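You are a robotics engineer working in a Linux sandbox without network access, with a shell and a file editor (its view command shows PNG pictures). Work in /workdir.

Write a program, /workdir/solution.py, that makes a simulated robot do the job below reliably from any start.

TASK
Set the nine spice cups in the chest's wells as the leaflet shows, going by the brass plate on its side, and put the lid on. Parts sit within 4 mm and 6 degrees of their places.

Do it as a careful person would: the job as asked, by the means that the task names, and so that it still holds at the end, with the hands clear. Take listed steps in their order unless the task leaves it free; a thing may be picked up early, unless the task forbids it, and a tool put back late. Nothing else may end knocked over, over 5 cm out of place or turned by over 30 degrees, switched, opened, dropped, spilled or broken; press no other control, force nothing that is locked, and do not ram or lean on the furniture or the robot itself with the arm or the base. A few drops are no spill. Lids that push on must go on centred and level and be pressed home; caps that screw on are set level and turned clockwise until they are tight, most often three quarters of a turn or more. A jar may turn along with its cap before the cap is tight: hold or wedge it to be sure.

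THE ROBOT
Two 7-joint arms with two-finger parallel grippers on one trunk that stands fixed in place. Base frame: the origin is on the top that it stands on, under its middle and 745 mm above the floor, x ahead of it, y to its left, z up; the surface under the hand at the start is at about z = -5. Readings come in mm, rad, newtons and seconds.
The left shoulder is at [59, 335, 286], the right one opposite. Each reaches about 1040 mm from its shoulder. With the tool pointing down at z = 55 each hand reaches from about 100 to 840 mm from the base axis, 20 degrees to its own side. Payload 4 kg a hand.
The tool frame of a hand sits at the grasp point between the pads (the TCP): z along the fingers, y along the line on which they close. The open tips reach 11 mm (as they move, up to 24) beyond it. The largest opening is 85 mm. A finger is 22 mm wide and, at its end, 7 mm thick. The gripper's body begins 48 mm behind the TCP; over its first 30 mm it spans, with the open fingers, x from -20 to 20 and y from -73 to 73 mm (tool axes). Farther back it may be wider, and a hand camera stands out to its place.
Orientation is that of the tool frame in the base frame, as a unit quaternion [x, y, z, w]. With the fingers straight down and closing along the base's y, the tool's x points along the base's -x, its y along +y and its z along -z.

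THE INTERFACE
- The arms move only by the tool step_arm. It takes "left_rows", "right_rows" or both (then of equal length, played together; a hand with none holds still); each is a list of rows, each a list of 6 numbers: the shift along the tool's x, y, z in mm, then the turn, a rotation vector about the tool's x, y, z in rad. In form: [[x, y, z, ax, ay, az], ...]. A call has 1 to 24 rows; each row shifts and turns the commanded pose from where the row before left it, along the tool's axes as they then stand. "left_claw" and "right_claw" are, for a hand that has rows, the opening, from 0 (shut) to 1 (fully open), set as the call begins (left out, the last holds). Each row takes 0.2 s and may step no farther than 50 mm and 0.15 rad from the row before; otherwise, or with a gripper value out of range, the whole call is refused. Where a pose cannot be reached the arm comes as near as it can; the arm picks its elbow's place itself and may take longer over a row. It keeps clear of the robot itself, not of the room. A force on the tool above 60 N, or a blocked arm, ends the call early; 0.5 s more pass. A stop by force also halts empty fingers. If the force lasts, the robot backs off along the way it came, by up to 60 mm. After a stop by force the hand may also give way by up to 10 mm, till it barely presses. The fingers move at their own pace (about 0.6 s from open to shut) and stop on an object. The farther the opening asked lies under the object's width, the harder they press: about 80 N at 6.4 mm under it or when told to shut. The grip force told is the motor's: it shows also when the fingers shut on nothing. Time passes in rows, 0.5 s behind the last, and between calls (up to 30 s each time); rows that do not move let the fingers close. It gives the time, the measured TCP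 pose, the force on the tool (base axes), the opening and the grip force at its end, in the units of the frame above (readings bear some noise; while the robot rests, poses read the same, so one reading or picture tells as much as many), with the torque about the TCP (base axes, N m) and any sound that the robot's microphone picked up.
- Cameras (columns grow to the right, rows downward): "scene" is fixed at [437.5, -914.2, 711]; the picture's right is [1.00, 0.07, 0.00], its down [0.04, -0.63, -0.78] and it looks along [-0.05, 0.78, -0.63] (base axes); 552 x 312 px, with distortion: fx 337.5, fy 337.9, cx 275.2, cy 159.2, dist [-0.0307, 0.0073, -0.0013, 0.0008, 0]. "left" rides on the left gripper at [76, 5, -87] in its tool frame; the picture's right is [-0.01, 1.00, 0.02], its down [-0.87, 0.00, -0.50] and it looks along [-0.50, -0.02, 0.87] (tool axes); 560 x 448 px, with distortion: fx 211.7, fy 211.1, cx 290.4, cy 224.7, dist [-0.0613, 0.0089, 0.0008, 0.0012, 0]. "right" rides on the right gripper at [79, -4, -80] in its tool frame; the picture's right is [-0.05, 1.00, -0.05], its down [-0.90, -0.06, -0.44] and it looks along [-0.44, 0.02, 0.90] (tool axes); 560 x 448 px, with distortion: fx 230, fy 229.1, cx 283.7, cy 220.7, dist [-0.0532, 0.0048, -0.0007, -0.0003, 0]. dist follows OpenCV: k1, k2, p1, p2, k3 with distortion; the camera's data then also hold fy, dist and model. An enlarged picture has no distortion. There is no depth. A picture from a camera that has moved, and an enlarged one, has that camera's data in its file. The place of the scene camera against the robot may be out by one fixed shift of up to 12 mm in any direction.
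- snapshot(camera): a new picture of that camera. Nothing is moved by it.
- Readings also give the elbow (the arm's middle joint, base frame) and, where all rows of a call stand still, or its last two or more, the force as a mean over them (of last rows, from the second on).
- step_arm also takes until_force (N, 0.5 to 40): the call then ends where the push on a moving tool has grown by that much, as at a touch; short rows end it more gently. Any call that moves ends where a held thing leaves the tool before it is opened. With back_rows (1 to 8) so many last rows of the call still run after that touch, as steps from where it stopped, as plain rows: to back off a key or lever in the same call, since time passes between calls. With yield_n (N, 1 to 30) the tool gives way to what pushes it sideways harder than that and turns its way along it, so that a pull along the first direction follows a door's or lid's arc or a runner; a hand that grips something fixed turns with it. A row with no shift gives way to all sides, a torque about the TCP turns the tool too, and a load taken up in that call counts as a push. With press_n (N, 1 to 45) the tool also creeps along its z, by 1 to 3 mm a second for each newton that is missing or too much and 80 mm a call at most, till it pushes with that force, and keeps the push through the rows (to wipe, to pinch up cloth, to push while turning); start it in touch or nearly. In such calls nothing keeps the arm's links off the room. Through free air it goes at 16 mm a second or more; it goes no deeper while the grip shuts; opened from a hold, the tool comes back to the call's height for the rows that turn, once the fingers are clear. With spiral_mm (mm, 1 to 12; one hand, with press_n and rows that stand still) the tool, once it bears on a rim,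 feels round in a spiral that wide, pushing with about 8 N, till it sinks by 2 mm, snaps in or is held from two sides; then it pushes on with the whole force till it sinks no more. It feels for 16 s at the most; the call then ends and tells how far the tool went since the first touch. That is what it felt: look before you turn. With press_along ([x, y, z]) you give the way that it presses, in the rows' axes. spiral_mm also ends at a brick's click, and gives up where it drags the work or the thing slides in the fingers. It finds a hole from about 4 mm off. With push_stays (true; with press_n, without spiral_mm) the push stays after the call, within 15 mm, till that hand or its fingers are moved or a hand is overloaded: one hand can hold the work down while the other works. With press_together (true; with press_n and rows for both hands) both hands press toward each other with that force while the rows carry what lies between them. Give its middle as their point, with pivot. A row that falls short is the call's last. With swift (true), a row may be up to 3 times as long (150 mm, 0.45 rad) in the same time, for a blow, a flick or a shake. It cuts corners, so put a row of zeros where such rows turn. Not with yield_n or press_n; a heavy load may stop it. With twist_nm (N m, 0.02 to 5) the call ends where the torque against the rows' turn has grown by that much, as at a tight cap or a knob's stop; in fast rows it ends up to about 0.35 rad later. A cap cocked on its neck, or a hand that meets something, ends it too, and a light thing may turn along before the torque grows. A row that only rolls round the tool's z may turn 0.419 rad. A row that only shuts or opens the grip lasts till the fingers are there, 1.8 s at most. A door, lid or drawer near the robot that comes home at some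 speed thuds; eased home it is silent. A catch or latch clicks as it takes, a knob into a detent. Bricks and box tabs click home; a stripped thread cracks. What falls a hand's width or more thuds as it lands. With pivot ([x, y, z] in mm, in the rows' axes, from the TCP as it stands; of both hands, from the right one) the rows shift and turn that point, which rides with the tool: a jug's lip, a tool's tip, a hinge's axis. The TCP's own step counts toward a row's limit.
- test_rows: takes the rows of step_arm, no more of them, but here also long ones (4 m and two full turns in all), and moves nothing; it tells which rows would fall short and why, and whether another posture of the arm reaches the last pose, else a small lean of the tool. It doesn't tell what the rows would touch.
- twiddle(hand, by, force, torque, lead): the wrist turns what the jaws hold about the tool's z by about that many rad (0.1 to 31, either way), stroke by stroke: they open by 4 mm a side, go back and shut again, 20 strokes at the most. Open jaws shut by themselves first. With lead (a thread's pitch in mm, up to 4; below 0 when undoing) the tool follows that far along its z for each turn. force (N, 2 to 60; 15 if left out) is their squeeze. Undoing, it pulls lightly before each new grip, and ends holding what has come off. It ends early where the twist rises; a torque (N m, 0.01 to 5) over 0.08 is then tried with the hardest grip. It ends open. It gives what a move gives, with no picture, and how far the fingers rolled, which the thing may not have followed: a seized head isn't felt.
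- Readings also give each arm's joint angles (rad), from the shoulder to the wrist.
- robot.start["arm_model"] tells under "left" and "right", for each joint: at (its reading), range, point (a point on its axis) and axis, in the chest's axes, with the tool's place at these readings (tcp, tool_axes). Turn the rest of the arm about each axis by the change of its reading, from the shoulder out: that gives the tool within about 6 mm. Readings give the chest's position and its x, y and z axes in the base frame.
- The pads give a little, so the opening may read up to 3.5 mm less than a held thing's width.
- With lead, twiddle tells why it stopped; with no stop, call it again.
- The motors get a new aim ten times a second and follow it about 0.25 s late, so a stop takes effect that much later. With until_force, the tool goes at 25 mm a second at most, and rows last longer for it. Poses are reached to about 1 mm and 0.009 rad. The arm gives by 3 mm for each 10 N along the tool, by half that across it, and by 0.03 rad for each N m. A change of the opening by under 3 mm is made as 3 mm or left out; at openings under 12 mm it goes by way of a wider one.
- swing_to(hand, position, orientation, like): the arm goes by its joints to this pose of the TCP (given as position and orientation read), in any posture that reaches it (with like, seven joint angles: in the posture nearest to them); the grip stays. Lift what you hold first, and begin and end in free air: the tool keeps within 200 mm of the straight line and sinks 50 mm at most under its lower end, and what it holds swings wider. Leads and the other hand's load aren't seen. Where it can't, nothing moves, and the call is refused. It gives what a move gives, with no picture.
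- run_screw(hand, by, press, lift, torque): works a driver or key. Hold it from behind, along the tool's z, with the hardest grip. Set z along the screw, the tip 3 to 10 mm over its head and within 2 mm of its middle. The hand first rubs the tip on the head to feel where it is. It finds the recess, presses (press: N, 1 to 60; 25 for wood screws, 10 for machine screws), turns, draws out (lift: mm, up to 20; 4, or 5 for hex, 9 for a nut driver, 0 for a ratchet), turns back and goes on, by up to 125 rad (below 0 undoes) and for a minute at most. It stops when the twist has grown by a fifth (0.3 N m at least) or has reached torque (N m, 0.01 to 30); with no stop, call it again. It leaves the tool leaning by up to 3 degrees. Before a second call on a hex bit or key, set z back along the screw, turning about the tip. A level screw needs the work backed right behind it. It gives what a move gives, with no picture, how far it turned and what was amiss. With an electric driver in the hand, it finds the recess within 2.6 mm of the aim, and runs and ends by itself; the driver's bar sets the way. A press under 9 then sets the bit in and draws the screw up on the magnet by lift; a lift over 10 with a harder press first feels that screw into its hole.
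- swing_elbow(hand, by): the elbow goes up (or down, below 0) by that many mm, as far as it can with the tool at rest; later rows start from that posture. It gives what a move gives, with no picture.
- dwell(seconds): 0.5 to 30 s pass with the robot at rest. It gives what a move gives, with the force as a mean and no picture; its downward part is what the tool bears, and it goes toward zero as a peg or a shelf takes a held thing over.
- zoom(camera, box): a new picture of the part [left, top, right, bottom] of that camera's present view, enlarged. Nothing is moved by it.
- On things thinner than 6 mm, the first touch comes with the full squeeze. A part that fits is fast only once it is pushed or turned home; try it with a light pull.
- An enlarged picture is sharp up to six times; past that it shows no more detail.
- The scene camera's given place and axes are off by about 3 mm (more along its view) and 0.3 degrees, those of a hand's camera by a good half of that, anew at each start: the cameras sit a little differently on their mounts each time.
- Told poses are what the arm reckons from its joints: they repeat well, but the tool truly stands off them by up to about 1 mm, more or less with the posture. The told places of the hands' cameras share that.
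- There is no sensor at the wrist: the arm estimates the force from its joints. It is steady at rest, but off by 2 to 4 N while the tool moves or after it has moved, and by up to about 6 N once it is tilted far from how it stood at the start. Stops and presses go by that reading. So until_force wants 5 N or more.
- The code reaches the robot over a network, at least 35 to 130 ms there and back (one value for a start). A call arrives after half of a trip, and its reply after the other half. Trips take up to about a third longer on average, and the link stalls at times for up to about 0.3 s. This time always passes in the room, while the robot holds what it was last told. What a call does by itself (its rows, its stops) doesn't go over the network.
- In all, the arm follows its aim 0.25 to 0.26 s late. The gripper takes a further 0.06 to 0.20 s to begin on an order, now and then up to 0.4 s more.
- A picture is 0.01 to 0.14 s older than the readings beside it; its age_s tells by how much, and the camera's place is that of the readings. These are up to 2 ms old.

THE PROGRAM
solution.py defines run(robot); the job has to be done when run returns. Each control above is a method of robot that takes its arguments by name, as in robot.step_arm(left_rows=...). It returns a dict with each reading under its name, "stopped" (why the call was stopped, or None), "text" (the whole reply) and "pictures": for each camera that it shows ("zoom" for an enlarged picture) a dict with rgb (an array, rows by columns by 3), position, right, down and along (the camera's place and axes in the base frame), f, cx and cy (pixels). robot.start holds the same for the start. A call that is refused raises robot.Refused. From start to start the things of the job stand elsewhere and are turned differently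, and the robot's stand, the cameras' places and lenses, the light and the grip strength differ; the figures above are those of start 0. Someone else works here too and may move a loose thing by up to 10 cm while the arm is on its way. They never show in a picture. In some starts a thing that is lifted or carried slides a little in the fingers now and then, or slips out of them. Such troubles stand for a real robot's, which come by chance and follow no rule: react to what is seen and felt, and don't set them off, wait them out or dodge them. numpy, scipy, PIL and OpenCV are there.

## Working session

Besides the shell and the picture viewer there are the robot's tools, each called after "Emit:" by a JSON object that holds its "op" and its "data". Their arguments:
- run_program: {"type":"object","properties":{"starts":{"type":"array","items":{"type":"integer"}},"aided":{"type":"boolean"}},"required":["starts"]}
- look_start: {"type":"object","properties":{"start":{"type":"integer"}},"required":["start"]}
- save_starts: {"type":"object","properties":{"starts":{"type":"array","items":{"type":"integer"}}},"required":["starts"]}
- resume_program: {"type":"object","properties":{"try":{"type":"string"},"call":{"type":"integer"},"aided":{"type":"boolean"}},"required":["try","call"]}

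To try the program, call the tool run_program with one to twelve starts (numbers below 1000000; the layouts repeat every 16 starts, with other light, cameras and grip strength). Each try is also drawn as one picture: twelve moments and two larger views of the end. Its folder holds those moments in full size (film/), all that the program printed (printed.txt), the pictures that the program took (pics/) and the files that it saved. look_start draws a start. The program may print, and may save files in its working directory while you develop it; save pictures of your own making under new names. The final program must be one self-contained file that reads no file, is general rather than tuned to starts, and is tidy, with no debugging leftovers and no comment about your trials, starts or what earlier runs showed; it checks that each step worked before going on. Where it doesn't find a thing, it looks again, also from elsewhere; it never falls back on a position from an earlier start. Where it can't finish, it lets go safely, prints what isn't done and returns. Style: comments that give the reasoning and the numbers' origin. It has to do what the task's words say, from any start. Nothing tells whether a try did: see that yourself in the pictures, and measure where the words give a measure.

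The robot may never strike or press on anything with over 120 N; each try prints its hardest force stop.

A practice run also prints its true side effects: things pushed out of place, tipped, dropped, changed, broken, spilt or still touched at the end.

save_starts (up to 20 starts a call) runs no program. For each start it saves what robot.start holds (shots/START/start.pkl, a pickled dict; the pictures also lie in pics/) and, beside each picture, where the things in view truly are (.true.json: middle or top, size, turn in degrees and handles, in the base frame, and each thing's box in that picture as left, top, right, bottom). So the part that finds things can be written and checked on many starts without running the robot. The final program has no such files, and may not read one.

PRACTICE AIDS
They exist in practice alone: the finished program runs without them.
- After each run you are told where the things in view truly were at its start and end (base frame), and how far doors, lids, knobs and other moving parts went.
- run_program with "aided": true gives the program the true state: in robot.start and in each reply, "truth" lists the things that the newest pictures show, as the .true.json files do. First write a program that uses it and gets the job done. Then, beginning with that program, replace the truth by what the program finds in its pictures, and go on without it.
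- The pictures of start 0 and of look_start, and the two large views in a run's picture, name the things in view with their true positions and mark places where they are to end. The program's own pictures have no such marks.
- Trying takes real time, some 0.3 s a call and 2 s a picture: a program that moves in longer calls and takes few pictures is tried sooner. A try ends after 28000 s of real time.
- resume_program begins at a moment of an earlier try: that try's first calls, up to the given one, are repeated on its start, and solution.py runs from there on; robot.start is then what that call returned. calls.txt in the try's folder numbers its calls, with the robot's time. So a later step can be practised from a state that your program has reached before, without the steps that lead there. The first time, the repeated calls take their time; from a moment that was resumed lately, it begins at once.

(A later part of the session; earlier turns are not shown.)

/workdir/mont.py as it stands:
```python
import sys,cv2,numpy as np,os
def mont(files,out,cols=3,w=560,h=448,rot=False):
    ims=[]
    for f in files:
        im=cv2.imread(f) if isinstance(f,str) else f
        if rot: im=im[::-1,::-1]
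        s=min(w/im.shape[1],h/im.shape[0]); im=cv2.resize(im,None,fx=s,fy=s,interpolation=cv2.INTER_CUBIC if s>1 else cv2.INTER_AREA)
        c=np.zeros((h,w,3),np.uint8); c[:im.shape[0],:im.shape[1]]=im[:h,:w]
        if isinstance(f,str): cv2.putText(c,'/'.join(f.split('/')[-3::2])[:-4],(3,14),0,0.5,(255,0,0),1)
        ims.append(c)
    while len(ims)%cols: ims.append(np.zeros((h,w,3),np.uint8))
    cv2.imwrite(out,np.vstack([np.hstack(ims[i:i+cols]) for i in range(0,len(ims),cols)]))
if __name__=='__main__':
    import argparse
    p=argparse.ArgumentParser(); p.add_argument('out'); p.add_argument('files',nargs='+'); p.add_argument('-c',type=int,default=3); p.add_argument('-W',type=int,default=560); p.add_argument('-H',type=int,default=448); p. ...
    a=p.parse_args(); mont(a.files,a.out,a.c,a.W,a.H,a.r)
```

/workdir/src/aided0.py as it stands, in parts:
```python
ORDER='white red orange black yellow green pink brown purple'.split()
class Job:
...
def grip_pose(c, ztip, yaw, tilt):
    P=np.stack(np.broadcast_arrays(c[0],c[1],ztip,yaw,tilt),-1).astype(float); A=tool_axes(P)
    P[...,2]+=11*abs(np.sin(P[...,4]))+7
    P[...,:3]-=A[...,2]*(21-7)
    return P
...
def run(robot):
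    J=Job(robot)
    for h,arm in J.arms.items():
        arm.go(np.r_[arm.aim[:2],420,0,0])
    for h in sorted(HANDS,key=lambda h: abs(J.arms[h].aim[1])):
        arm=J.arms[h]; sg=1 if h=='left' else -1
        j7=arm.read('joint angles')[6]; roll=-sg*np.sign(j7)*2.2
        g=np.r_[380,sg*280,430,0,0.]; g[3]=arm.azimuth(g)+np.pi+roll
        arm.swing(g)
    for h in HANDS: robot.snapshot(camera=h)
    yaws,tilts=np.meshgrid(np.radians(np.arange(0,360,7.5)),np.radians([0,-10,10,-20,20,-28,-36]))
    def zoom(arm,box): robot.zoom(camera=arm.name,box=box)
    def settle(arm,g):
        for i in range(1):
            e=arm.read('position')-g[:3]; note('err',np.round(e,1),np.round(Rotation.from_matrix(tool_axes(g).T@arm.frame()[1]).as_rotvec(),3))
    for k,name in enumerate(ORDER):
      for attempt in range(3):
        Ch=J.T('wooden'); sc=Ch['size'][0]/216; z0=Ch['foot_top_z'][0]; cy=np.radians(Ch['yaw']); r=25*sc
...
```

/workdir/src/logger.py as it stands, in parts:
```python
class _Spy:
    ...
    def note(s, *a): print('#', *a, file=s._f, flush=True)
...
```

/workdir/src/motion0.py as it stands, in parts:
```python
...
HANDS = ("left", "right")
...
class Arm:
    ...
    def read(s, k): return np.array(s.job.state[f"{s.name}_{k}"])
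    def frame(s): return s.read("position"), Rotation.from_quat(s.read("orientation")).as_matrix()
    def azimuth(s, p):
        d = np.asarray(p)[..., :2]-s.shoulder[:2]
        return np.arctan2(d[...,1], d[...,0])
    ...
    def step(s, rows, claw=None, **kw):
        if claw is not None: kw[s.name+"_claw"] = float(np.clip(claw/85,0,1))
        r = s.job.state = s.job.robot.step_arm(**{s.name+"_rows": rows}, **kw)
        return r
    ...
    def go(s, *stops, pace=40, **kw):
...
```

```bash
cd /workdir && show(){ awk -v a=$2 -v b=$3 '$1~/^[0-9]+$/{n=$1} n>=a&&n<=b' runs/$1/log.txt | grep -v -e '# stopped' -e snapshot -e zoom | sed 's/step_arm //; s/ q=.*\]//; s/!! stops so far.*84 N//; s/the commanded pose.*//; s/the force on the tool changed by as much as was asked/touch/' | cut -c1-210; echo; }; show 005_start0 118 144; show 005_start2 42 66; show 005_start2 86 95; show 005_start9 24 34
```

```text
118 {right_rows: 3} t=165.1 p=[392.1, -232.4, 118.4] F=[-0.2, 0.6, 0.0] g=57.1/0.3
      > brown cumin cup [392.0, -232.0, 21.0] yaw -172.0 tilt 0
# off [-1.5  0.1] [1.0, 42.0]
# purple [np.float64(3.8), np.float64(4.2)] left [181.   -43.    42.25   2.49   0.  ] [ 420.75 -176.13   48.08    1.9     0.  ]
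119 {right_rows: 11} t=168.7 p=[350.2, -573.6, 330.3] F=[0.2, -1.2, 1.3] g=57.1/0.1
120 {left_rows: 11, left_claw: 0.76} t=171.6 p=[139.4, -22.6, 47.1] F=[0.3, 0.5, 0.7] g=64.3/0.1
123 {left_rows: 4} t=173.8 p=[147.2, -16.3, -6.1] F=[0.0, -0.9, 6.0] g=66.3/0.5  (the readings are from after the stop); 
124 {left_rows: 1, left_claw: 0.52} t=179.4 p=[146.8, -17.1, 3.6] F=[-2.5, 2.7, 23.5] g=51.7/21.9 
125 {left_rows: 6} t=181.3 p=[180.6, -43.0, 112.7] F=[-1.4, 0.1, -0.3] g=44.9/0.1 
      > purple dried kokum cup [188.0, -47.0, 16.0] yaw -123.0 tilt 0
126 {left_rows: 10} t=184.0 p=[421.3, -174.7, 112.3] F=[-0.8, -0.2, -0.5] g=44.9/0.1 
127 {left_rows: 3} t=185.2 p=[421.3, -174.3, 80.3] F=[0.4, -1.1, 0.0] g=44.9/0.1 
# err [0.5 1.8 0.2] [ 0.    -0.003 -0.007]
130 {left_rows: 1} t=186.2 p=[421.1, -174.6, 118.3] F=[0.1, -0.4, -0.9] g=44.9/0.1 
# purple [np.float64(3.6), np.float64(4.5)] left [188.   -47.    42.25   1.96   0.  ] [ 420.75 -176.13   48.08    1.9     0.  ]
131 {left_rows: 7, left_claw: 0.76} t=188.3 p=[187.2, -45.7, 117.7] F=[-0.3, -0.2, -0.3] g=64.9/0.1 
134 {left_rows: 4} t=189.8 p=[187.3, -46.2, 41.8] F=[-0.4, 0.6, 0.9] g=64.9/0.0 
135 {left_rows: 1, left_claw: 0.52} t=191.0 p=[187.3, -46.3, 42.1] F=[-0.7, -0.4, 1.3] g=48.3/31.3 
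136 {left_rows: 3} t=192.2 p=[187.6, -46.1, 112.8] F=[-0.5, -0.6, -1.4] g=48.3/30.8 
      > purple dried kokum cup [187.0, -47.0, 86.0] yaw -123.0 tilt 0
137 {left_rows: 9} t=194.6 p=[421.0, -175.1, 112.9] F=[-1.0, -0.5, -1.4] g=48.3/31.1 
      > purple dried kokum cup [421.0, -176.0, 86.0] yaw -127.0 tilt 0
138 {left_rows: 3} t=195.8 p=[421.5, -174.8, 80.9] F=[0.6, -0.8, 0.3] g=48.3/30.3 
      > purple dried kokum cup [421.0, -176.0, 54.0] yaw -127.0 tilt 0
# err [0.7 1.3 0.8] [ 0.    -0.003 -0.004]
141 {left_rows: 7, until_force: 7} t=197.9 p=[421.0, -175.0, 47.8] F=[-1.0, 0.7, 2.2] g=48.3/30.8 
      > purple dried kokum cup [421.0, -176.0, 21.0] yaw -127.0 tilt 0
142 {left_rows: 1, left_claw: 0.67} t=198.9 p=[421.9, -174.3, 45.7] F=[1.6, 0.9, -1.9] g=56.4/0.0 
      > purple dried kokum cup [419.0, -176.0, 22.0] yaw -127.0 tilt 1
143 {left_rows: 3} t=200.1 p=[420.5, -175.0, 118.3] F=[-0.5, 0.2, -1.5] g=56.8/0.1 
      > purple dried kokum cup [422.0, -176.0, 32.0] yaw -129.0 tilt 46
# off [1.2 0.1] [-4.0, 69.0]
# lid 1.0286868465022327 [ 510.         -435.           56.83333333    4.71238898    0.        ] [ 338.         -205.           78.22222222    3.92699082    0.        ]
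144 {left_rows: 11} t=203.1 p=[415.0, 201.9, 331.0] F=[-0.5, -0.4, -0.7] g=56.8/0.1 

42 {right_rows: 18} t=62.3 p=[396.0, -375.2, 112.2] F=[-0.1, -2.3, -0.6] g=52.2/21.2
      > orange masoor dal cup [396.0, -373.0, 85.0] yaw -169.0 tilt 0
43 {right_rows: 3} t=64.2 p=[396.2, -375.2, 81.3] F=[-0.1, 0.1, 0.9] g=52.2/21.5
      > orange masoor dal cup [397.0, -373.0, 54.0] yaw -169.0 tilt 0
# err [ 0.7 -0.2 -0.2] [ 0.004 -0.002  0.002]
46 {right_rows: 7, until_force: 7} t=65.8 p=[395.8, -375.5, 68.6] F=[0.6, -1.0, -0.1] g=52.2/20.9 !! stopped in row 5 (right hand): touch; 
      > orange masoor dal cup [396.0, -374.0, 42.0] yaw -170.0 tilt 1
47 {right_rows: 1, right_claw: 0.71} t=66.8 p=[395.8, -374.8, 68.6] F=[1.2, -1.0, 0.4] g=60.3/0.0
      > orange masoor dal cup [395.0, -375.0, 23.0] yaw -174.0 tilt 0
48 {right_rows: 3} t=68.1 p=[396.0, -374.6, 119.5] F=[1.0, -0.5, 0.8] g=60.3/0.0
# off [-0.5 -0. ] [1.0, 45.0]
# black [np.float64(2.4), np.float64(2.4)] right [359.    53.    43.25   2.09   0.  ] [ 378.37 -226.25   49.53    2.66    0.  ]
49 {right_rows: 11, right_claw: 0.8} t=71.0 p=[359.1, 53.6, 118.9] F=[2.5, -1.2, 1.0] g=68.5/0.1
52 {right_rows: 4} t=72.4 p=[359.8, 53.3, 43.4] F=[1.5, -0.8, 0.6] g=68.5/0.1
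53 {right_rows: 1, right_claw: 0.57} t=74.3 p=[359.8, 53.7, 44.6] F=[1.4, -1.4, 2.4] g=51.4/16.3
54 {right_rows: 3} t=75.5 p=[359.9, 53.2, 114.0] F=[0.7, -0.4, -0.4] g=48.1/0.1 !! stopped in row 3 (right hand): the held thing left the tool; 
      > black mustard seed cup [358.0, 58.0, 16.0] yaw -105.0 tilt 0
55 {right_rows: 1} t=76.2 p=[359.6, 53.1, 130.6] F=[1.5, 0.3, -0.1] g=48.1/0.1
56 dwell {seconds: 1} t=77.7 p=[359.5, 53.0, 130.2] F=[1.4, 0.2, -0.4] g=48.1/0.0
# LOST black {'name': 'black mustard seed cup', 'centre': [358.0, 58.0, 16.0], 'size': [52.0, 52.0, 44.0], 'yaw': -105.0, 'tilt': 0, 'foot_top_z': [-6.0, 38.0]}
# black [np.float64(2.4), np.float64(2.1)] right [358.    58.    43.25   2.09   0.  ] [ 378.37 -226.25   49.53    2.66    0.  ]
58 {left_rows: 2} t=78.7 p=[416.3, 460.6, 328.8] F=[2.4, 0.9, -1.7] g=85.1/0.1
59 {right_rows: 1, right_claw: 0.8} t=80.0 p=[357.7, 57.6, 118.2] F=[2.7, 0.0, 0.4] g=68.1/0.0
62 {right_rows: 4} t=81.4 p=[357.9, 57.9, 42.4] F=[1.3, -0.3, 1.8] g=68.1/0.2
63 {right_rows: 1, right_claw: 0.57} t=82.4 p=[358.0, 57.9, 42.7] F=[1.2, -1.1, 2.2] g=51.4/15.9
64 {right_rows: 3} t=83.8 p=[358.1, 57.7, 113.2] F=[2.0, -0.6, 0.2] g=48.1/0.0 !! stopped in row 3 (right hand): the held thing left the tool; 
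      > black mustard seed cup [324.0, 39.0, 16.0] yaw -98.0 tilt 0
65 {right_rows: 1} t=84.5 p=[357.9, 57.9, 130.1] F=[0.5, -1.0, -0.5] g=48.1/0.0
66 dwell {seconds: 1} t=86.0 p=[357.9, 57.9, 130.1] F=[0.3, -1.0, -0.6] g=48.1/0.0

86 {left_rows: 4} t=111.3 p=[450.1, 87.3, 41.9] F=[1.7, -0.1, -0.3] g=68.5/0.0
87 {left_rows: 1, left_claw: 0.57} t=112.9 p=[450.0, 87.4, 42.1] F=[0.8, -1.1, -0.4] g=52.2/21.6
      > yellow turmeric cup [451.0, 88.0, 16.0] yaw -25.0 tilt 0
88 {left_rows: 3} t=114.8 p=[450.4, 87.1, 111.8] F=[1.5, -0.6, -1.3] g=52.2/21.2
      > yellow turmeric cup [451.0, 87.0, 86.0] yaw -25.0 tilt 0
89 {left_rows: 14} t=118.3 p=[344.8, -288.2, 112.9] F=[1.5, -0.9, -2.4] g=52.2/20.9
      > yellow turmeric cup [344.0, -288.0, 87.0] yaw -1.0 tilt 0
90 {left_rows: 3} t=119.4 p=[344.8, -288.6, 80.3] F=[1.7, 0.1, -0.9] g=52.2/21.2
      > yellow turmeric cup [344.0, -289.0, 55.0] yaw -1.0 tilt 0
# err [-10.7   0.6  -1.2] [-0.011  0.002  0.009]
93 {left_rows: 7, until_force: 7} t=121.1 p=[345.3, -289.1, 70.6] F=[0.4, -0.8, -1.3] g=52.2/21.5 !! stopped in row 5 (left hand): touch; 
      > yellow turmeric cup [345.0, -289.0, 46.0] yaw -1.0 tilt 2
94 {left_rows: 1, left_claw: 0.71} t=122.1 p=[345.1, -289.0, 71.4] F=[1.8, -0.6, -1.5] g=60.3/0.4
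      > yellow turmeric cup [347.0, -289.0, 44.0] yaw -1.0 tilt 8
95 {left_rows: 2} t=123.2 p=[354.5, -288.4, 120.1] F=[1.9, 1.1, -0.4] g=60.3/0.1
      > yellow turmeric cup [361.0, -289.0, 35.0] yaw -9.0 tilt 38
# off [5.5 0.2] [-1.0, 71.0]
# green [np.float64(5.8), np.float64(5.4)] right [432.   -92.    43.25   1.96   0.  ] [ 332.57 -352.1    49.53    2.01    0.  ]

24 {left_rows: 4} t=28.8 p=[514.9, 342.5, 40.2] F=[-2.0, 0.3, 0.4] g=66.4/0.0
25 {left_rows: 1, left_claw: 0.54} t=30.4 p=[514.8, 342.5, 40.6] F=[-1.7, 0.3, 0.2] g=49.3/20.3
26 {left_rows: 3} t=31.6 p=[514.9, 342.9, 110.6] F=[-2.5, -0.7, -1.4] g=49.3/19.9
      > red chilli powder cup [515.0, 343.0, 84.0] yaw -82.0 tilt 0
27 {left_rows: 8} t=33.9 p=[320.8, 217.1, 110.8] F=[-0.7, 1.8, -0.6] g=49.3/20.2
      > red chilli powder cup [321.0, 217.0, 84.0] yaw -36.0 tilt 1
28 {left_rows: 3} t=35.1 p=[320.3, 217.2, 78.2] F=[-2.1, 0.6, -0.4] g=49.3/20.0
      > red chilli powder cup [320.0, 218.0, 51.0] yaw -36.0 tilt 1
# err [-0.8  0.2 -0.6] [ 0.002 -0.003  0.003]
31 {left_rows: 7, until_force: 7} t=37.5 p=[320.8, 216.9, 46.9] F=[-1.5, 0.8, 0.1] g=49.3/20.1 !! stopped in row 7 (left hand): touch; 
      > red chilli powder cup [321.0, 217.0, 20.0] yaw -36.0 tilt 0
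32 {left_rows: 1, left_claw: 0.68} t=38.4 p=[320.8, 216.9, 46.7] F=[-2.3, 1.1, -0.6] g=58.3/0.1
      > wooden spice chest [385.0, 192.0, 7.0] yaw 69.0 tilt 0
      > red chilli powder cup [325.0, 215.0, 21.0] yaw -36.0 tilt 2
      > white urad dal cup [302.0, 156.0, 20.0] yaw 70.0 tilt 0
33 {left_rows: 3} t=39.7 p=[321.1, 216.7, 117.0] F=[-1.5, 0.5, -1.6] g=58.3/0.1
      > red chilli powder cup [325.0, 218.0, 29.0] yaw -20.0 tilt 22
# off [-0.1  3. ] [-3.0, 61.0]
# orange [np.float64(7.7), np.float64(3.3)] right [201.   246.    40.88   4.45   0.  ] [347.89 274.48  46.85   4.48   0.  ]
34 {left_rows: 13} t=43.1 p=[249.3, 658.6, 330.2] F=[-1.7, -0.3, -0.9] g=58.3/0.1
```

```bash
cd /workdir && grep "# red" runs/005_start9/log.txt; awk '$1~/^[0-9]+$/{n=$1} n>=60&&n<=121' runs/005_start0/log.txt | grep -e "left_rows" -e "hand: left" | tail -8 | cut -c1-250;  awk '$1~/^[0-9]+$/{n=$1} n<=87' runs/005_start2/log.txt | grep -e "left_rows" -e "hand: left" | tail -7| cut -c1-200; python3 -c "
import pickle,mont
ims=[]
for s,ii in ((0,(139,140)),(9,(29,30))):
    log=pickle.load(open(f'runs/005_start{s}/log.pkl','rb'))
    ims+=[list(log[i][2]['pictures'].values())[0]['rgb'][:,:,::-1].copy() for i in ii]
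    if s==0:
        for i in range(84,121,3):
            if 'clock' in log[i][2]: print(i,log[i][2]['left_position'],log[i][2]['left_orientation'])
mont.mont(ims,'tmp/a.png',4,420,336)
"
```

```text
# red [np.float64(3.9), np.float64(7.0)] left [515.   343.    40.88   3.4    0.  ] [321.06 217.01  46.85   4.21   0.  ]
71 step_arm {left_rows: 3} t=95.7 p=[336.8, -205.4, 78.5] F=[-0.4, 0.1, -0.4] g=48.3/30.7 q=[1.0, 0.9, -0.1, 1.2, 0.1, 1.0, 0.1]
74 step_arm {left_rows: 7, until_force: 7} t=97.9 p=[337.0, -205.3, 45.7] F=[-0.5, 0.7, 2.3] g=48.3/31.2 q=[1.0, 1.0, -0.1, 1.2, 0.1, 1.0, 0.1]
75 step_arm {left_rows: 1, left_claw: 0.67} t=99.3 p=[337.2, -205.4, 44.5] F=[0.1, 0.7, -0.5] g=56.4/0.0 q=[1.0, 1.0, -0.1, 1.2, 0.1, 1.0, 0.1]
76 step_arm {left_rows: 3} t=100.5 p=[336.0, -205.1, 116.0] F=[0.4, 0.1, 0.3] g=56.4/0.1 q=[1.0, 0.9, -0.1, 1.2, 0.1, 1.1, 0.1]
77 step_arm {left_rows: 17} t=104.8 p=[433.3, 396.4, 328.1] F=[0.6, -1.2, -0.1] g=56.4/0.2 q=[0.1, 0.2, 0.4, 1.6, -0.1, 1.4, 0.2]
91 step_arm {left_rows: 5} t=126.4 p=[345.9, 556.0, 327.9] F=[-18.1, -39.3, 4.0] g=56.4/0.1 q=[-0.1, 0.0, 0.6, 1.8, -0.0, 1.2, 0.2]
105 step_arm {left_rows: 10} t=145.6 p=[379.5, 179.0, 295.8] F=[-0.7, 1.0, 0.1] g=56.4/0.1 q=[0.5, 0.1, -0.1, 1.8, 0.1, 1.2, -0.0]
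120 step_arm {left_rows: 11, left_claw: 0.76} t=171.6 p=[139.4, -22.6, 47.1] F=[0.3, 0.5, 0.7] g=64.3/0.1 q=[1.3, 0.6, -0.2, 2.0, 0.4, 0.6, -1.0]
21 step_arm {left_rows: 9} t=32.7 p=[439.2, 330.2, 329.2] F=[1.0, -0.5, -0.2] g=85.1/0.1 q=[0.1, 0.2, 0.1, 1.6, -0.0, 1.4, 2.0]
35 step_arm {left_rows: 2} t=48.2 p=[433.0, 395.2, 329.1] F=[0.5, -0.4, -1.1] g=85.1/0.1 q=[-0.0, 0.2, 0.2, 1.6, -0.0, 1.4, 2.0]
58 step_arm {left_rows: 2} t=78.7 p=[416.3, 460.6, 328.8] F=[2.4, 0.9, -1.7] g=85.1/0.1 q=[-0.1, 0.2, 0.2, 1.6, -0.0, 1.4, 2.1]
68 step_arm {left_rows: 2} t=87.8 p=[432.3, 396.7, 328.5] F=[1.6, 0.5, -1.2] g=85.1/0.0 q=[-0.0, 0.2, 0.2, 1.6, -0.0, 1.4, 2.0]
83 step_arm {left_rows: 10, left_claw: 0.8} t=109.7 p=[450.9, 87.2, 116.8] F=[2.0, -0.3, -2.1] g=68.5/0.1 q=[0.6, 0.6, 0.0, 1.7, -0.0, 0.8, 1.1]
86 step_arm {left_rows: 4} t=111.3 p=[450.1, 87.3, 41.9] F=[1.7, -0.1, -0.3] g=68.5/0.0 q=[0.6, 0.7, 0.0, 1.8, -0.0, 0.6, 1.1]
87 step_arm {left_rows: 1, left_claw: 0.57} t=112.9 p=[450.0, 87.4, 42.1] F=[0.8, -1.1, -0.4] g=52.2/21.6 q=[0.6, 0.7, 0.0, 1.8, -0.0, 0.6, 1.1]
84 [433.4, 395.8, 328.0] [1.0, 0.013, 0.002, 0.002]
90 [433.3, 395.8, 328.0] [1.0, 0.013, 0.002, 0.002]
96 [345.5, 556.2, 327.8] [0.972, 0.229, 0.045, -0.036]
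99 [345.5, 556.3, 327.7] [0.972, 0.23, 0.045, -0.036]
102 [345.4, 556.9, 327.8] [0.972, 0.227, 0.05, -0.041]
105 [379.5, 179.0, 295.8] [0.956, -0.288, 0.02, -0.054]
111 [379.5, 179.5, 295.8] [0.956, -0.287, 0.02, -0.053]
117 [379.5, 179.5, 295.8] [0.956, -0.287, 0.02, -0.053]
120 [139.4, -22.6, 47.1] [0.931, -0.36, 0.014, -0.054]
```

View /workdir/tmp/a.png

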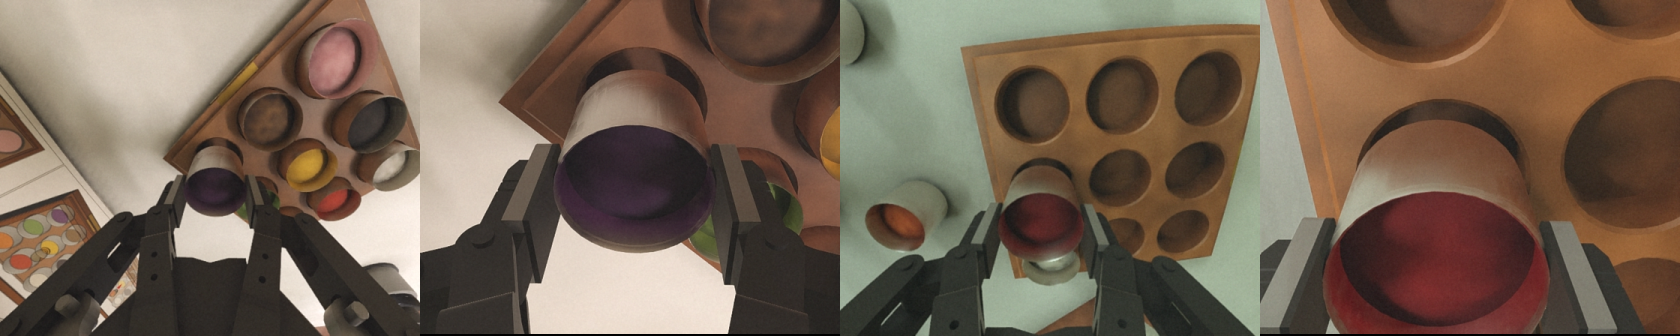

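```bash
cd /workdir && cat > solution.py <<'EOF'
import numpy as np
def run(robot):
    def show(tag,r):
        T={t['name'].split()[0]:t for t in r['truth']}
        print(tag,r['left_position'],r['left_wrist_force'],r['left_finger_gap'],r['left_finger_force'],T['red']['centre'],T['red']['tilt'],T['wooden']['centre'])
    show('start',robot.start)
    robot.zoom(camera='left',box=[190,200,390,360])
    show('open',robot.step_arm(left_rows=[[0]*6],left_claw=0.68))
    robot.zoom(camera='left',box=[190,200,390,360])
    show('still',robot.step_arm(left_rows=[[0]*6]*3))
    show('up4',robot.step_arm(left_rows=[[0,0,-4,0,0,0]]))
    robot.zoom(camera='left',box=[190,200,390,360])
    show('up8',robot.step_arm(left_rows=[[0,0,-4,0,0,0]]))
    robot.zoom(camera='left',box=[190,200,390,360])
    show('up',robot.step_arm(left_rows=[[0,0,-4,0,0,0]]*10))
    for i in range(4): print(robot.step_arm(left_rows=[[0]*6])['left_position'],end='')
    print()
    for i in range(10): print(robot.step_arm(left_rows=[[0,0,-0.3,0,0,0]])['left_position'],end='')
    print()
    for i in range(8): print(robot.step_arm(left_rows=[[0,0,5*(-1)**(i+1),0,0,0]])['left_position'],end='')
EOF
```

```text
(no output)
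```

Emit:
{"op": "resume_program", "data": {"try": "runs/005_start9", "call": 31, "aided": true}}

```text
start 9: the program ran to its end; ended at 61 s after 31 calls; force stops 0; side effects: none; picture: runs/006_start9/film.png
truly, at the start (base frame, mm): wooden spice chest middle [381.0, 194.0, 7.0], turned 69.0 degrees; yellow turmeric cup middle [437.0, 384.0, 14.0], turned -83.0 degrees; red chilli powder cup middle [515.0, 343.0, 14.0], turned -82.0 degrees; black mustard seed cup middle [449.0, 610.0, 14.0], turned 8.0 degrees; brown cumin cup middle [422.0, 496.0, 14.0], turned 165.0 degrees; white urad dal cup middle [342.0, 438.0, 14.0], turned 98.0 degrees; green cardamom cup middle [191.0, 600.0, 14.0], turned 77.0 degrees; orange masoor dal cup middle [201.0, 246.0, 14.0], turned -90.0 degrees; pink rock salt cup middle [281.0, 564.0, 14.0], turned 14.0 degrees; purple dried kokum cup middle [234.0, 396.0, 14.0], turned 135.0 degrees; spice chest lid middle [280.0, -89.0, 23.0], turned -73.0 degrees; leaflet middle [669.0, 224.0, 116.0], turned -101.0 degrees
truly, at the end (base frame, mm): wooden spice chest middle [385.0, 192.0, 7.0], turned 69.0 degrees; yellow turmeric cup middle [437.0, 384.0, 14.0], turned -83.0 degrees; red chilli powder cup middle [322.0, 216.0, 30.0], turned -39.0 degrees; black mustard seed cup middle [449.0, 610.0, 14.0], turned 8.0 degrees; brown cumin cup middle [422.0, 496.0, 14.0], turned 165.0 degrees; white urad dal cup middle [302.0, 156.0, 20.0], turned 70.0 degrees; green cardamom cup middle [191.0, 600.0, 14.0], turned 77.0 degrees; orange masoor dal cup middle [201.0, 246.0, 14.0], turned -90.0 degrees; pink rock salt cup middle [281.0, 564.0, 14.0], turned 14.0 degrees; purple dried kokum cup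 middle [234.0, 396.0, 14.0], turned 135.0 degrees; spice chest lid middle [280.0, -89.0, 23.0], turned -73.0 degrees; leaflet middle [669.0, 224.0, 116.0], turned -101.0 degrees
start [320.7, 216.8, 47.0] [-1.5, 0.8, 0.1] 49.3 19.8 [321.0, 217.0, 20.0] 0 [381.0, 194.0, 7.0]
open [320.7, 216.8, 46.8] [-2.3, 1.2, -0.7] 58.3 0.1 [325.0, 215.0, 21.0] 2 [385.0, 192.0, 7.0]
still [320.7, 216.8, 46.9] [-2.3, 1.2, -0.7] 58.3 0.0 [325.0, 215.0, 21.0] 2 [385.0, 192.0, 7.0]
up4 [320.8, 216.7, 50.8] [-2.5, 1.6, -1.1] 58.3 0.0 [325.0, 215.0, 25.0] 3 [385.0, 192.0, 7.0]
up8 [320.7, 216.4, 54.4] [-2.5, 1.0, -0.6] 58.3 0.0 [325.0, 214.0, 28.0] 2 [385.0, 192.0, 7.0]
up [320.7, 216.6, 94.7] [-1.9, 0.7, -0.2] 58.3 0.0 [322.0, 216.0, 30.0] 30 [385.0, 192.0, 7.0]
[320.6, 216.8, 94.4][320.6, 216.7, 94.4][320.6, 216.7, 94.4][320.6, 216.8, 94.4]
[320.5, 216.5, 95.8][320.4, 216.5, 95.7][320.4, 216.5, 95.7][320.8, 216.7, 96.5][320.7, 216.6, 96.5][320.7, 216.7, 96.5][320.7, 216.7, 96.5][320.8, 216.6, 97.4][320.7, 216.6, 97.3][320.7, 216.7, 97.3]
[320.4, 216.9, 102.9][320.8, 216.5, 97.6][320.1, 217.0, 102.8][320.7, 216.5, 97.7][320.2, 216.9, 102.9][320.9, 216.5, 97.8][320.1, 216.9, 102.7][320.9, 216.7, 97.8]
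```

```bash
cd /workdir && python3 mont.py tmp/a.png $(ls runs/006_start9/pics/*zoom.png | tail -4 | sed -n '1p;2p;4p') -c 3
```

```text
(no output)
```

View /workdir/tmp/a.png

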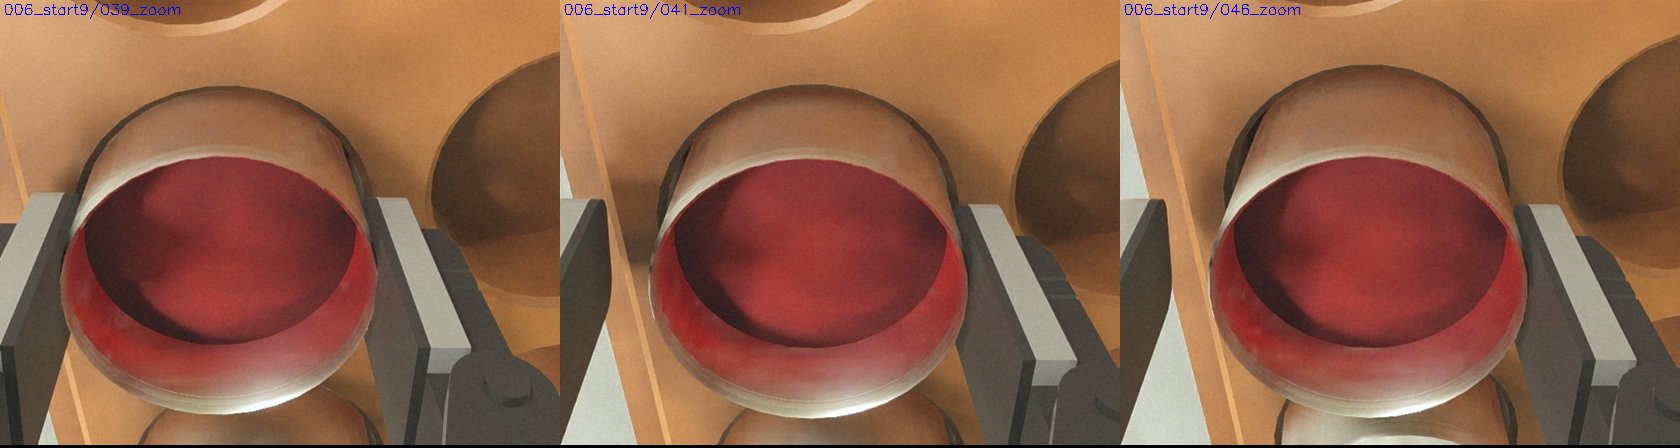

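```bash
cd /workdir && python3 - <<'EOF'
s=open('src/aided0.py').read()
a=s.index("    for h in HANDS: robot.snapshot(camera=h)")
s=s[:a]+'''
    rng=np.random.default_rng(int(robot.start['pictures']['left']['f']*10))
    Ch=J.T('wooden'); sc=Ch['size'][0]/216; z0=Ch['foot_top_z'][0]; r=25*sc
    arm=J.arms['left']
    def iso(n):
        c=np.array(J.T(n)['centre']); d=np.linalg.norm(c[:2]-arm.shoulder[:2])
        return min(np.linalg.norm(c-J.T(m)['centre']) for m in ORDER if m!=n)*(300<d<600)
    name=max(ORDER,key=iso); home=np.array(J.T(name)['centre']); up=np.array([0,0,1.,0,0]); out=[]
    for k in range(110):
        c=np.array(J.T(name)['centre']); depth=rng.uniform(10,19); sq=rng.choice([1.5,2.5,4,6]); press=rng.choice([0,1]); dx=rng.choice([0,0,3]); yaw=arm.azimuth(c)+np.pi+rng.uniform(-.3,.3)
        P=grip_pose(c+dx*np.array([np.cos(yaw),np.sin(yaw),0]),z0+42*sc-depth,yaw,0)
        arm.go(P+30*up,claw=2*r+16); arm.cmd=arm.frame(); arm.go(P,pace=20)
        arm.step([[0]*6],claw=2*r-sq); g=(float(arm.read('finger_gap')),float(arm.read('finger_force'))); ph=J.T(name)['yaw']-np.degrees(yaw)
        Q=P.copy(); Q[:2]+=(home-c)[:2]
        try:
            arm.go(P+5*up,Q+5*up,Q+0.5*up)
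            if press: arm.go(Q-4*up,pace=5,until_force=7)
        except Lost: arm.go(P+30*up,claw=2*r+16); continue
        c1=np.array(J.T(name)['centre'])
        arm.step([[0]*6],claw=2*r+10)
        d=np.linalg.norm(np.array(J.T(name)['centre'])-c1)
        out.append((depth,sq,press,dx,g[0]-2*r,g[1],ph,d))
        if d>2.5:
            arm.go(Q+4*up); z=J.T(name)['centre'][2]-c1[2]; arm.go(Q)
            note('STUCK',np.round(out[-1],1),z)
        arm.go(Q+30*up,pace=15)
        if J.T(name)['tilt']>10 or J.T(name)['centre'][2]>home[2]+5: note('hang',J.T(name)); robot.dwell(seconds=5)
        if J.T(name)['tilt']>10 or J.T(name)['centre'][2]>home[2]+5: break
    np.save('trials.npy',np.array(out))
'''
open('src/stick.py','w').write(s)
EOF
cat src/motion0.py src/stick.py src/logger.py > solution.py; python3 -m py_compile solution.py
```

```text
(no output)
```

Emit:
{"op": "run_program", "data": {"starts": [9,6], "aided": true}}

```text
start 9: the program ran to its end; ended at 807 s after 730 calls; force stops 0; side effects: none; picture: runs/007_start9/film.png
truly, at the start (base frame, mm): wooden spice chest middle [381.0, 194.0, 7.0], turned 69.0 degrees; yellow turmeric cup middle [437.0, 384.0, 14.0], turned -83.0 degrees; red chilli powder cup middle [515.0, 343.0, 14.0], turned -82.0 degrees; black mustard seed cup middle [449.0, 610.0, 14.0], turned 8.0 degrees; brown cumin cup middle [422.0, 496.0, 14.0], turned 165.0 degrees; white urad dal cup middle [342.0, 438.0, 14.0], turned 98.0 degrees; green cardamom cup middle [191.0, 600.0, 14.0], turned 77.0 degrees; orange masoor dal cup middle [201.0, 246.0, 14.0], turned -90.0 degrees; pink rock salt cup middle [281.0, 564.0, 14.0], turned 14.0 degrees; purple dried kokum cup middle [234.0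, 396.0, 14.0], turned 135.0 degrees; spice chest lid middle [280.0, -89.0, 23.0], turned -73.0 degrees; leaflet middle [669.0, 224.0, 116.0], turned -101.0 degrees
truly, at the end (base frame, mm): wooden spice chest middle [381.0, 194.0, 7.0], turned 69.0 degrees; yellow turmeric cup middle [437.0, 384.0, 14.0], turned -83.0 degrees; red chilli powder cup middle [515.0, 343.0, 14.0], turned -82.0 degrees; black mustard seed cup middle [450.0, 610.0, 14.0], turned 5.0 degrees; brown cumin cup middle [422.0, 496.0, 14.0], turned 165.0 degrees; white urad dal cup middle [342.0, 438.0, 14.0], turned 98.0 degrees; green cardamom cup middle [191.0, 600.0, 14.0], turned 77.0 degrees; orange masoor dal cup middle [201.0, 246.0, 14.0], turned -90.0 degrees; pink rock salt cup middle [281.0, 564.0, 14.0], turned 14.0 degrees; purple dried kokum cup middle [234.0, 396.0, 14.0], turned 135.0 degrees; spice chest lid middle [280.0, -89.0, 23.0], turned -73.0 degrees; leaflet middle [669.0, 224.0, 116.0], turned -101.0 degrees

start 6: the program ran to its end; ended at 805 s after 718 calls; force stops 0; side effects: none; picture: runs/007_start6/film.png
truly, at the start (base frame, mm): wooden spice chest middle [424.0, -52.0, 4.0], turned -173.0 degrees; yellow turmeric cup middle [353.0, 162.0, 12.0], turned 69.0 degrees; red chilli powder cup middle [418.0, 232.0, 12.0], turned 81.0 degrees; black mustard seed cup middle [248.0, 176.0, 12.0], turned -69.0 degrees; brown cumin cup middle [338.0, 232.0, 12.0], turned -30.0 degrees; white urad dal cup middle [102.0, 192.0, 12.0], turned -18.0 degrees; green cardamom cup middle [342.0, 367.0, 12.0], turned -61.0 degrees; orange masoor dal cup middle [245.0, 298.0, 12.0], turned -12.0 degrees; pink rock salt cup middle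 [228.0, -41.0, 12.0], turned -76.0 degrees; purple dried kokum cup middle [510.0, 260.0, 12.0], turned -175.0 degrees; spice chest lid middle [391.0, -363.0, 20.0], turned 76.0 degrees; leaflet middle [678.0, -34.0, 123.0], turned -77.0 degrees
truly, at the end (base frame, mm): wooden spice chest middle [424.0, -52.0, 4.0], turned -173.0 degrees; yellow turmeric cup middle [353.0, 162.0, 12.0], turned 69.0 degrees; red chilli powder cup middle [418.0, 232.0, 12.0], turned 81.0 degrees; black mustard seed cup middle [248.0, 176.0, 12.0], turned -69.0 degrees; brown cumin cup middle [338.0, 232.0, 12.0], turned -30.0 degrees; white urad dal cup middle [102.0, 192.0, 12.0], turned -18.0 degrees; green cardamom cup middle [342.0, 367.0, 12.0], turned -61.0 degrees; orange masoor dal cup middle [245.0, 298.0, 12.0], turned -12.0 degrees; pink rock salt cup middle [228.0, -42.0, 12.0], turned -67.0 degrees; purple dried kokum cup middle [510.0, 260.0, 12.0], turned -175.0 degrees; spice chest lid middle [391.0, -363.0, 20.0], turned 76.0 degrees; leaflet middle [678.0, -34.0, 123.0], turned -77.0 degrees
```

```bash
cd /workdir; grep -h -e STUCK -e hang runs/007*/log.txt | grep '^#'| cut -c1-200; python3 -c "
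import numpy as np,glob
for f in glob.glob('runs/007*/trials.npy'):
    a=np.load(f); print(len(a),(a[:,-1]>2.5).sum())
    for sq in (1.5,2.5,4,6): m=a[:,1]==sq; print(sq,m.sum(),a[m,4].mean().round(2),a[m,5].min(),a[m,5].max())
"
```

```text
# stopped: stopped in row 1 (left hand): the force on the tool changed by as much as was asked; the commanded pose now lies on the row's line, as far along as the tool got ['stopped', 'text', 'clock',
# stopped: stopped in row 1 (left hand): the force on the tool changed by as much as was asked; the commanded pose now lies on the row's line, as far along as the tool got ['stopped', 'text', 'clock',
# stopped: stopped in row 1 (left hand): the force on the tool changed by as much as was asked; the commanded pose now lies on the row's line, as far along as the tool got ['stopped', 'text', 'clock',
# stopped: stopped in row 1 (left hand): the force on the tool changed by as much as was asked; the commanded pose now lies on the row's line, as far along as the tool got ['stopped', 'text', 'clock',
# stopped: stopped in row 1 (left hand): the force on the tool changed by as much as was asked; the commanded pose now lies on the row's line, as far along as the tool got ['stopped', 'text', 'clock',
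# stopped: stopped in row 1 (left hand): the force on the tool changed by as much as was asked; the commanded pose now lies on the row's line, as far along as the tool got ['stopped', 'text', 'clock',
# stopped: stopped in row 1 (left hand): the force on the tool changed by as much as was asked; the commanded pose now lies on the row's line, as far along as the tool got ['stopped', 'text', 'clock',
# stopped: stopped in row 1 (left hand): the force on the tool changed by as much as was asked; the commanded pose now lies on the row's line, as far along as the tool got ['stopped', 'text', 'clock',
# stopped: stopped in row 1 (left hand): the force on the tool changed by as much as was asked; the commanded pose now lies on the row's line, as far along as the tool got ['stopped', 'text', 'clock',
# stopped: stopped in row 1 (left hand): the force on the tool changed by as much as was asked; the commanded pose now lies on the row's line, as far along as the tool got ['stopped', 'text', 'clock',
# stopped: stopped in row 1 (left hand): the force on the tool changed by as much as was asked; the commanded pose now lies on the row's line, as far along as the tool got ['stopped', 'text', 'clock',
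# stopped: stopped in row 1 (left hand): the force on the tool changed by as much as was asked; the commanded pose now lies on the row's line, as far along as the tool got ['stopped', 'text', 'clock',
# stopped: stopped in row 1 (left hand): the force on the tool changed by as much as was asked; the commanded pose now lies on the row's line, as far along as the tool got ['stopped', 'text', 'clock',
# stopped: stopped in row 1 (left hand): the force on the tool changed by as much as was asked; the commanded pose now lies on the row's line, as far along as the tool got ['stopped', 'text', 'clock',
# stopped: stopped in row 1 (left hand): the force on the tool changed by as much as was asked; the commanded pose now lies on the row's line, as far along as the tool got ['stopped', 'text', 'clock',
# stopped: stopped in row 1 (left hand): the force on the tool changed by as much as was asked; the commanded pose now lies on the row's line, as far along as the tool got ['stopped', 'text', 'clock',
# stopped: stopped in row 1 (left hand): the force on the tool changed by as much as was asked; the commanded pose now lies on the row's line, as far along as the tool got ['stopped', 'text', 'clock',
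# stopped: stopped in row 1 (left hand): the force on the tool changed by as much as was asked; the commanded pose now lies on the row's line, as far along as the tool got ['stopped', 'text', 'clock',
# stopped: stopped in row 1 (left hand): the force on the tool changed by as much as was asked; the commanded pose now lies on the row's line, as far along as the tool got ['stopped', 'text', 'clock',
# stopped: stopped in row 1 (left hand): the force on the tool changed by as much as was asked; the commanded pose now lies on the row's line, as far along as the tool got ['stopped', 'text', 'clock',
# stopped: stopped in row 1 (left hand): the force on the tool changed by as much as was asked; the commanded pose now lies on the row's line, as far along as the tool got ['stopped', 'text', 'clock',
# stopped: stopped in row 1 (left hand): the force on the tool changed by as much as was asked; the commanded pose now lies on the row's line, as far along as the tool got ['stopped', 'text', 'clock',
# stopped: stopped in row 1 (left hand): the force on the tool changed by as much as was asked; the commanded pose now lies on the row's line, as far along as the tool got ['stopped', 'text', 'clock',
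# stopped: stopped in row 1 (left hand): the force on the tool changed by as much as was asked; the commanded pose now lies on the row's line, as far along as the tool got ['stopped', 'text', 'clock',
# stopped: stopped in row 1 (left hand): the force on the tool changed by as much as was asked; the commanded pose now lies on the row's line, as far along as the tool got ['stopped', 'text', 'clock',
# stopped: stopped in row 1 (left hand): the force on the tool changed by as much as was asked; the commanded pose now lies on the row's line, as far along as the tool got ['stopped', 'text', 'clock',
# stopped: stopped in row 1 (left hand): the force on the tool changed by as much as was asked; the commanded pose now lies on the row's line, as far along as the tool got ['stopped', 'text', 'clock',
# stopped: stopped in row 1 (left hand): the force on the tool changed by as much as was asked; the commanded pose now lies on the row's line, as far along as the tool got ['stopped', 'text', 'clock',
# stopped: stopped in row 1 (left hand): the force on the tool changed by as much as was asked; the commanded pose now lies on the row's line, as far along as the tool got ['stopped', 'text', 'clock',
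# stopped: stopped in row 1 (left hand): the force on the tool changed by as much as was asked; the commanded pose now lies on the row's line, as far along as the tool got ['stopped', 'text', 'clock',
# stopped: stopped in row 1 (left hand): the force on the tool changed by as much as was asked; the commanded pose now lies on the row's line, as far along as the tool got ['stopped', 'text', 'clock',
# stopped: stopped in row 1 (left hand): the force on the tool changed by as much as was asked; the commanded pose now lies on the row's line, as far along as the tool got ['stopped', 'text', 'clock',
# stopped: stopped in row 1 (left hand): the force on the tool changed by as much as was asked; the commanded pose now lies on the row's line, as far along as the tool got ['stopped', 'text', 'clock',
# stopped: stopped in row 1 (left hand): the force on the tool changed by as much as was asked; the commanded pose now lies on the row's line, as far along as the tool got ['stopped', 'text', 'clock',
# stopped: stopped in row 1 (left hand): the force on the tool changed by as much as was asked; the commanded pose now lies on the row's line, as far along as the tool got ['stopped', 'text', 'clock',
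# stopped: stopped in row 1 (left hand): the force on the tool changed by as much as was asked; the commanded pose now lies on the row's line, as far along as the tool got ['stopped', 'text', 'clock',
# stopped: stopped in row 1 (left hand): the force on the tool changed by as much as was asked; the commanded pose now lies on the row's line, as far along as the tool got ['stopped', 'text', 'clock',
# stopped: stopped in row 1 (left hand): the force on the tool changed by as much as was asked; the commanded pose now lies on the row's line, as far along as the tool got ['stopped', 'text', 'clock',
# stopped: stopped in row 1 (left hand): the force on the tool changed by as much as was asked; the commanded pose now lies on the row's line, as far along as the tool got ['stopped', 'text', 'clock',
# stopped: stopped in row 1 (left hand): the force on the tool changed by as much as was asked; the commanded pose now lies on the row's line, as far along as the tool got ['stopped', 'text', 'clock',
# stopped: stopped in row 1 (left hand): the force on the tool changed by as much as was asked; the commanded pose now lies on the row's line, as far along as the tool got ['stopped', 'text', 'clock',
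# stopped: stopped in row 1 (left hand): the force on the tool changed by as much as was asked; the commanded pose now lies on the row's line, as far along as the tool got ['stopped', 'text', 'clock',
# stopped: stopped in row 1 (left hand): the force on the tool changed by as much as was asked; the commanded pose now lies on the row's line, as far along as the tool got ['stopped', 'text', 'clock',
# stopped: stopped in row 1 (left hand): the force on the tool changed by as much as was asked; the commanded pose now lies on the row's line, as far along as the tool got ['stopped', 'text', 'clock',
# stopped: stopped in row 1 (left hand): the force on the tool changed by as much as was asked; the commanded pose now lies on the row's line, as far along as the tool got ['stopped', 'text', 'clock',
# stopped: stopped in row 1 (left hand): the force on the tool changed by as much as was asked; the commanded pose now lies on the row's line, as far along as the tool got ['stopped', 'text', 'clock',
# stopped: stopped in row 1 (left hand): the force on the tool changed by as much as was asked; the commanded pose now lies on the row's line, as far along as the tool got ['stopped', 'text', 'clock',
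# stopped: stopped in row 1 (left hand): the force on the tool changed by as much as was asked; the commanded pose now lies on the row's line, as far along as the tool got ['stopped', 'text', 'clock',
# stopped: stopped in row 1 (left hand): the force on the tool changed by as much as was asked; the commanded pose now lies on the row's line, as far along as the tool got ['stopped', 'text', 'clock',
# stopped: stopped in row 1 (left hand): the force on the tool changed by as much as was asked; the commanded pose now lies on the row's line, as far along as the tool got ['stopped', 'text', 'clock',
# stopped: stopped in row 1 (left hand): the force on the tool changed by as much as was asked; the commanded pose now lies on the row's line, as far along as the tool got ['stopped', 'text', 'clock',
# stopped: stopped in row 1 (left hand): the force on the tool changed by as much as was asked; the commanded pose now lies on the row's line, as far along as the tool got ['stopped', 'text', 'clock',
# stopped: stopped in row 1 (left hand): the force on the tool changed by as much as was asked; the commanded pose now lies on the row's line, as far along as the tool got ['stopped', 'text', 'clock',
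# STUCK [  13.9    6.     1.     0.    -0.3   30.4 -211.4    5.1] 0.0
# stopped: stopped in row 1 (left hand): the force on the tool changed by as much as was asked; the commanded pose now lies on the row's line, as far along as the tool got ['stopped', 'text', 'clock',
# stopped: stopped in row 1 (left hand): the force on the tool changed by as much as was asked; the commanded pose now lies on the row's line, as far along as the tool got ['stopped', 'text', 'clock',
# STUCK [  14.7    6.     1.     0.    -0.5   30.  -218.7    6.5] 3.0
# STUCK [  14.3    4.     1.     3.    -0.5   19.9 -203.9    5.5] 3.0
# stopped: stopped in row 1 (left hand): the force on the tool changed by as much as was asked; the commanded pose now lies on the row's line, as far along as the tool got ['stopped', 'text', 'clock',
# stopped: stopped in row 1 (left hand): the force on the tool changed by as much as was asked; the commanded pose now lies on the row's line, as far along as the tool got ['stopped', 'text', 'clock',
# STUCK [  12.8    4.     1.     3.    -0.5   20.  -231.     3. ] -1.0
# stopped: stopped in row 1 (left hand): the force on the tool changed by as much as was asked; the commanded pose now lies on the row's line, as far along as the tool got ['stopped', 'text', 'clock',
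# stopped: stopped in row 1 (left hand): the force on the tool changed by as much as was asked; the commanded pose now lies on the row's line, as far along as the tool got ['stopped', 'text', 'clock',
# stopped: stopped in row 1 (left hand): the force on the tool changed by as much as was asked; the commanded pose now lies on the row's line, as far along as the tool got ['stopped', 'text', 'clock',
# stopped: stopped in row 1 (left hand): the force on the tool changed by as much as was asked; the commanded pose now lies on the row's line, as far along as the tool got ['stopped', 'text', 'clock',
# stopped: stopped in row 1 (left hand): the force on the tool changed by as much as was asked; the commanded pose now lies on the row's line, as far along as the tool got ['stopped', 'text', 'clock',
# stopped: stopped in row 1 (left hand): the force on the tool changed by as much as was asked; the commanded pose now lies on the row's line, as far along as the tool got ['stopped', 'text', 'clock',
# stopped: stopped in row 1 (left hand): the force on the tool changed by as much as was asked; the commanded pose now lies on the row's line, as far along as the tool got ['stopped', 'text', 'clock',
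# stopped: stopped in row 1 (left hand): the force on the tool changed by as much as was asked; the commanded pose now lies on the row's line, as far along as the tool got ['stopped', 'text', 'clock',
# stopped: stopped in row 1 (left hand): the force on the tool changed by as much as was asked; the commanded pose now lies on the row's line, as far along as the tool got ['stopped', 'text', 'clock',
# stopped: stopped in row 1 (left hand): the force on the tool changed by as much as was asked; the commanded pose now lies on the row's line, as far along as the tool got ['stopped', 'text', 'clock',
# stopped: stopped in row 1 (left hand): the force on the tool changed by as much as was asked; the commanded pose now lies on the row's line, as far along as the tool got ['stopped', 'text', 'clock',
# stopped: stopped in row 1 (left hand): the force on the tool changed by as much as was asked; the commanded pose now lies on the row's line, as far along as the tool got ['stopped', 'text', 'clock',
# STUCK [  13.5    4.     1.     0.    -0.5   20.1 -216.5    2.8] 0.0
# stopped: stopped in row 1 (left hand): the force on the tool changed by as much as was asked; the commanded pose now lies on the row's line, as far along as the tool got ['stopped', 'text', 'clock',
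# stopped: stopped in row 1 (left hand): the force on the tool changed by as much as was asked; the commanded pose now lies on the row's line, as far along as the tool got ['stopped', 'text', 'clock',
# stopped: stopped in row 1 (left hand): the force on the tool changed by as much as was asked; the commanded pose now lies on the row's line, as far along as the tool got ['stopped', 'text', 'clock',
# stopped: stopped in row 1 (left hand): the force on the tool changed by as much as was asked; the commanded pose now lies on the row's line, as far along as the tool got ['stopped', 'text', 'clock',
# stopped: stopped in row 1 (left hand): the force on the tool changed by as much as was asked; the commanded pose now lies on the row's line, as far along as the tool got ['stopped', 'text', 'clock',
# stopped: stopped in row 1 (left hand): the force on the tool changed by as much as was asked; the commanded pose now lies on the row's line, as far along as the tool got ['stopped', 'text', 'clock',
# STUCK [  15.5    1.5    1.     3.    -0.3    3.3 -206.9    3. ] 0.0
# stopped: stopped in row 1 (left hand): the force on the tool changed by as much as was asked; the commanded pose now lies on the row's line, as far along as the tool got ['stopped', 'text', 'clock',
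# STUCK [  12.5    6.     1.     0.    -1.4   25.4 -227.     4.2] 0.0
# STUCK [  14.     4.     0.     3.    -1.4   19.8 -192.8    5.1] -1.0
# stopped: stopped in row 1 (left hand): the force on the tool changed by as much as was asked; the commanded pose now lies on the row's line, as far along as the tool got ['stopped', 'text', 'clock',
# stopped: stopped in row 1 (left hand): the force on the tool changed by as much as was asked; the commanded pose now lies on the row's line, as far along as the tool got ['stopped', 'text', 'clock',
# stopped: stopped in row 1 (left hand): the force on the tool changed by as much as was asked; the commanded pose now lies on the row's line, as far along as the tool got ['stopped', 'text', 'clock',
# stopped: stopped in row 1 (left hand): the force on the tool changed by as much as was asked; the commanded pose now lies on the row's line, as far along as the tool got ['stopped', 'text', 'clock',
# stopped: stopped in row 1 (left hand): the force on the tool changed by as much as was asked; the commanded pose now lies on the row's line, as far along as the tool got ['stopped', 'text', 'clock',
# stopped: stopped in row 1 (left hand): the force on the tool changed by as much as was asked; the commanded pose now lies on the row's line, as far along as the tool got ['stopped', 'text', 'clock',
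110 8
1.5 26 -0.59 0.1 5.3
2.5 24 -0.61 3.9 20.5
4 30 -0.54 19.2 20.9
6 30 -0.52 25.3 31.1
110 0
1.5 24 -0.5 0.1 18.1
2.5 26 -0.43 0.1 18.3
4 31 -0.56 15.3 18.7
6 29 -0.44 16.4 26.6
```

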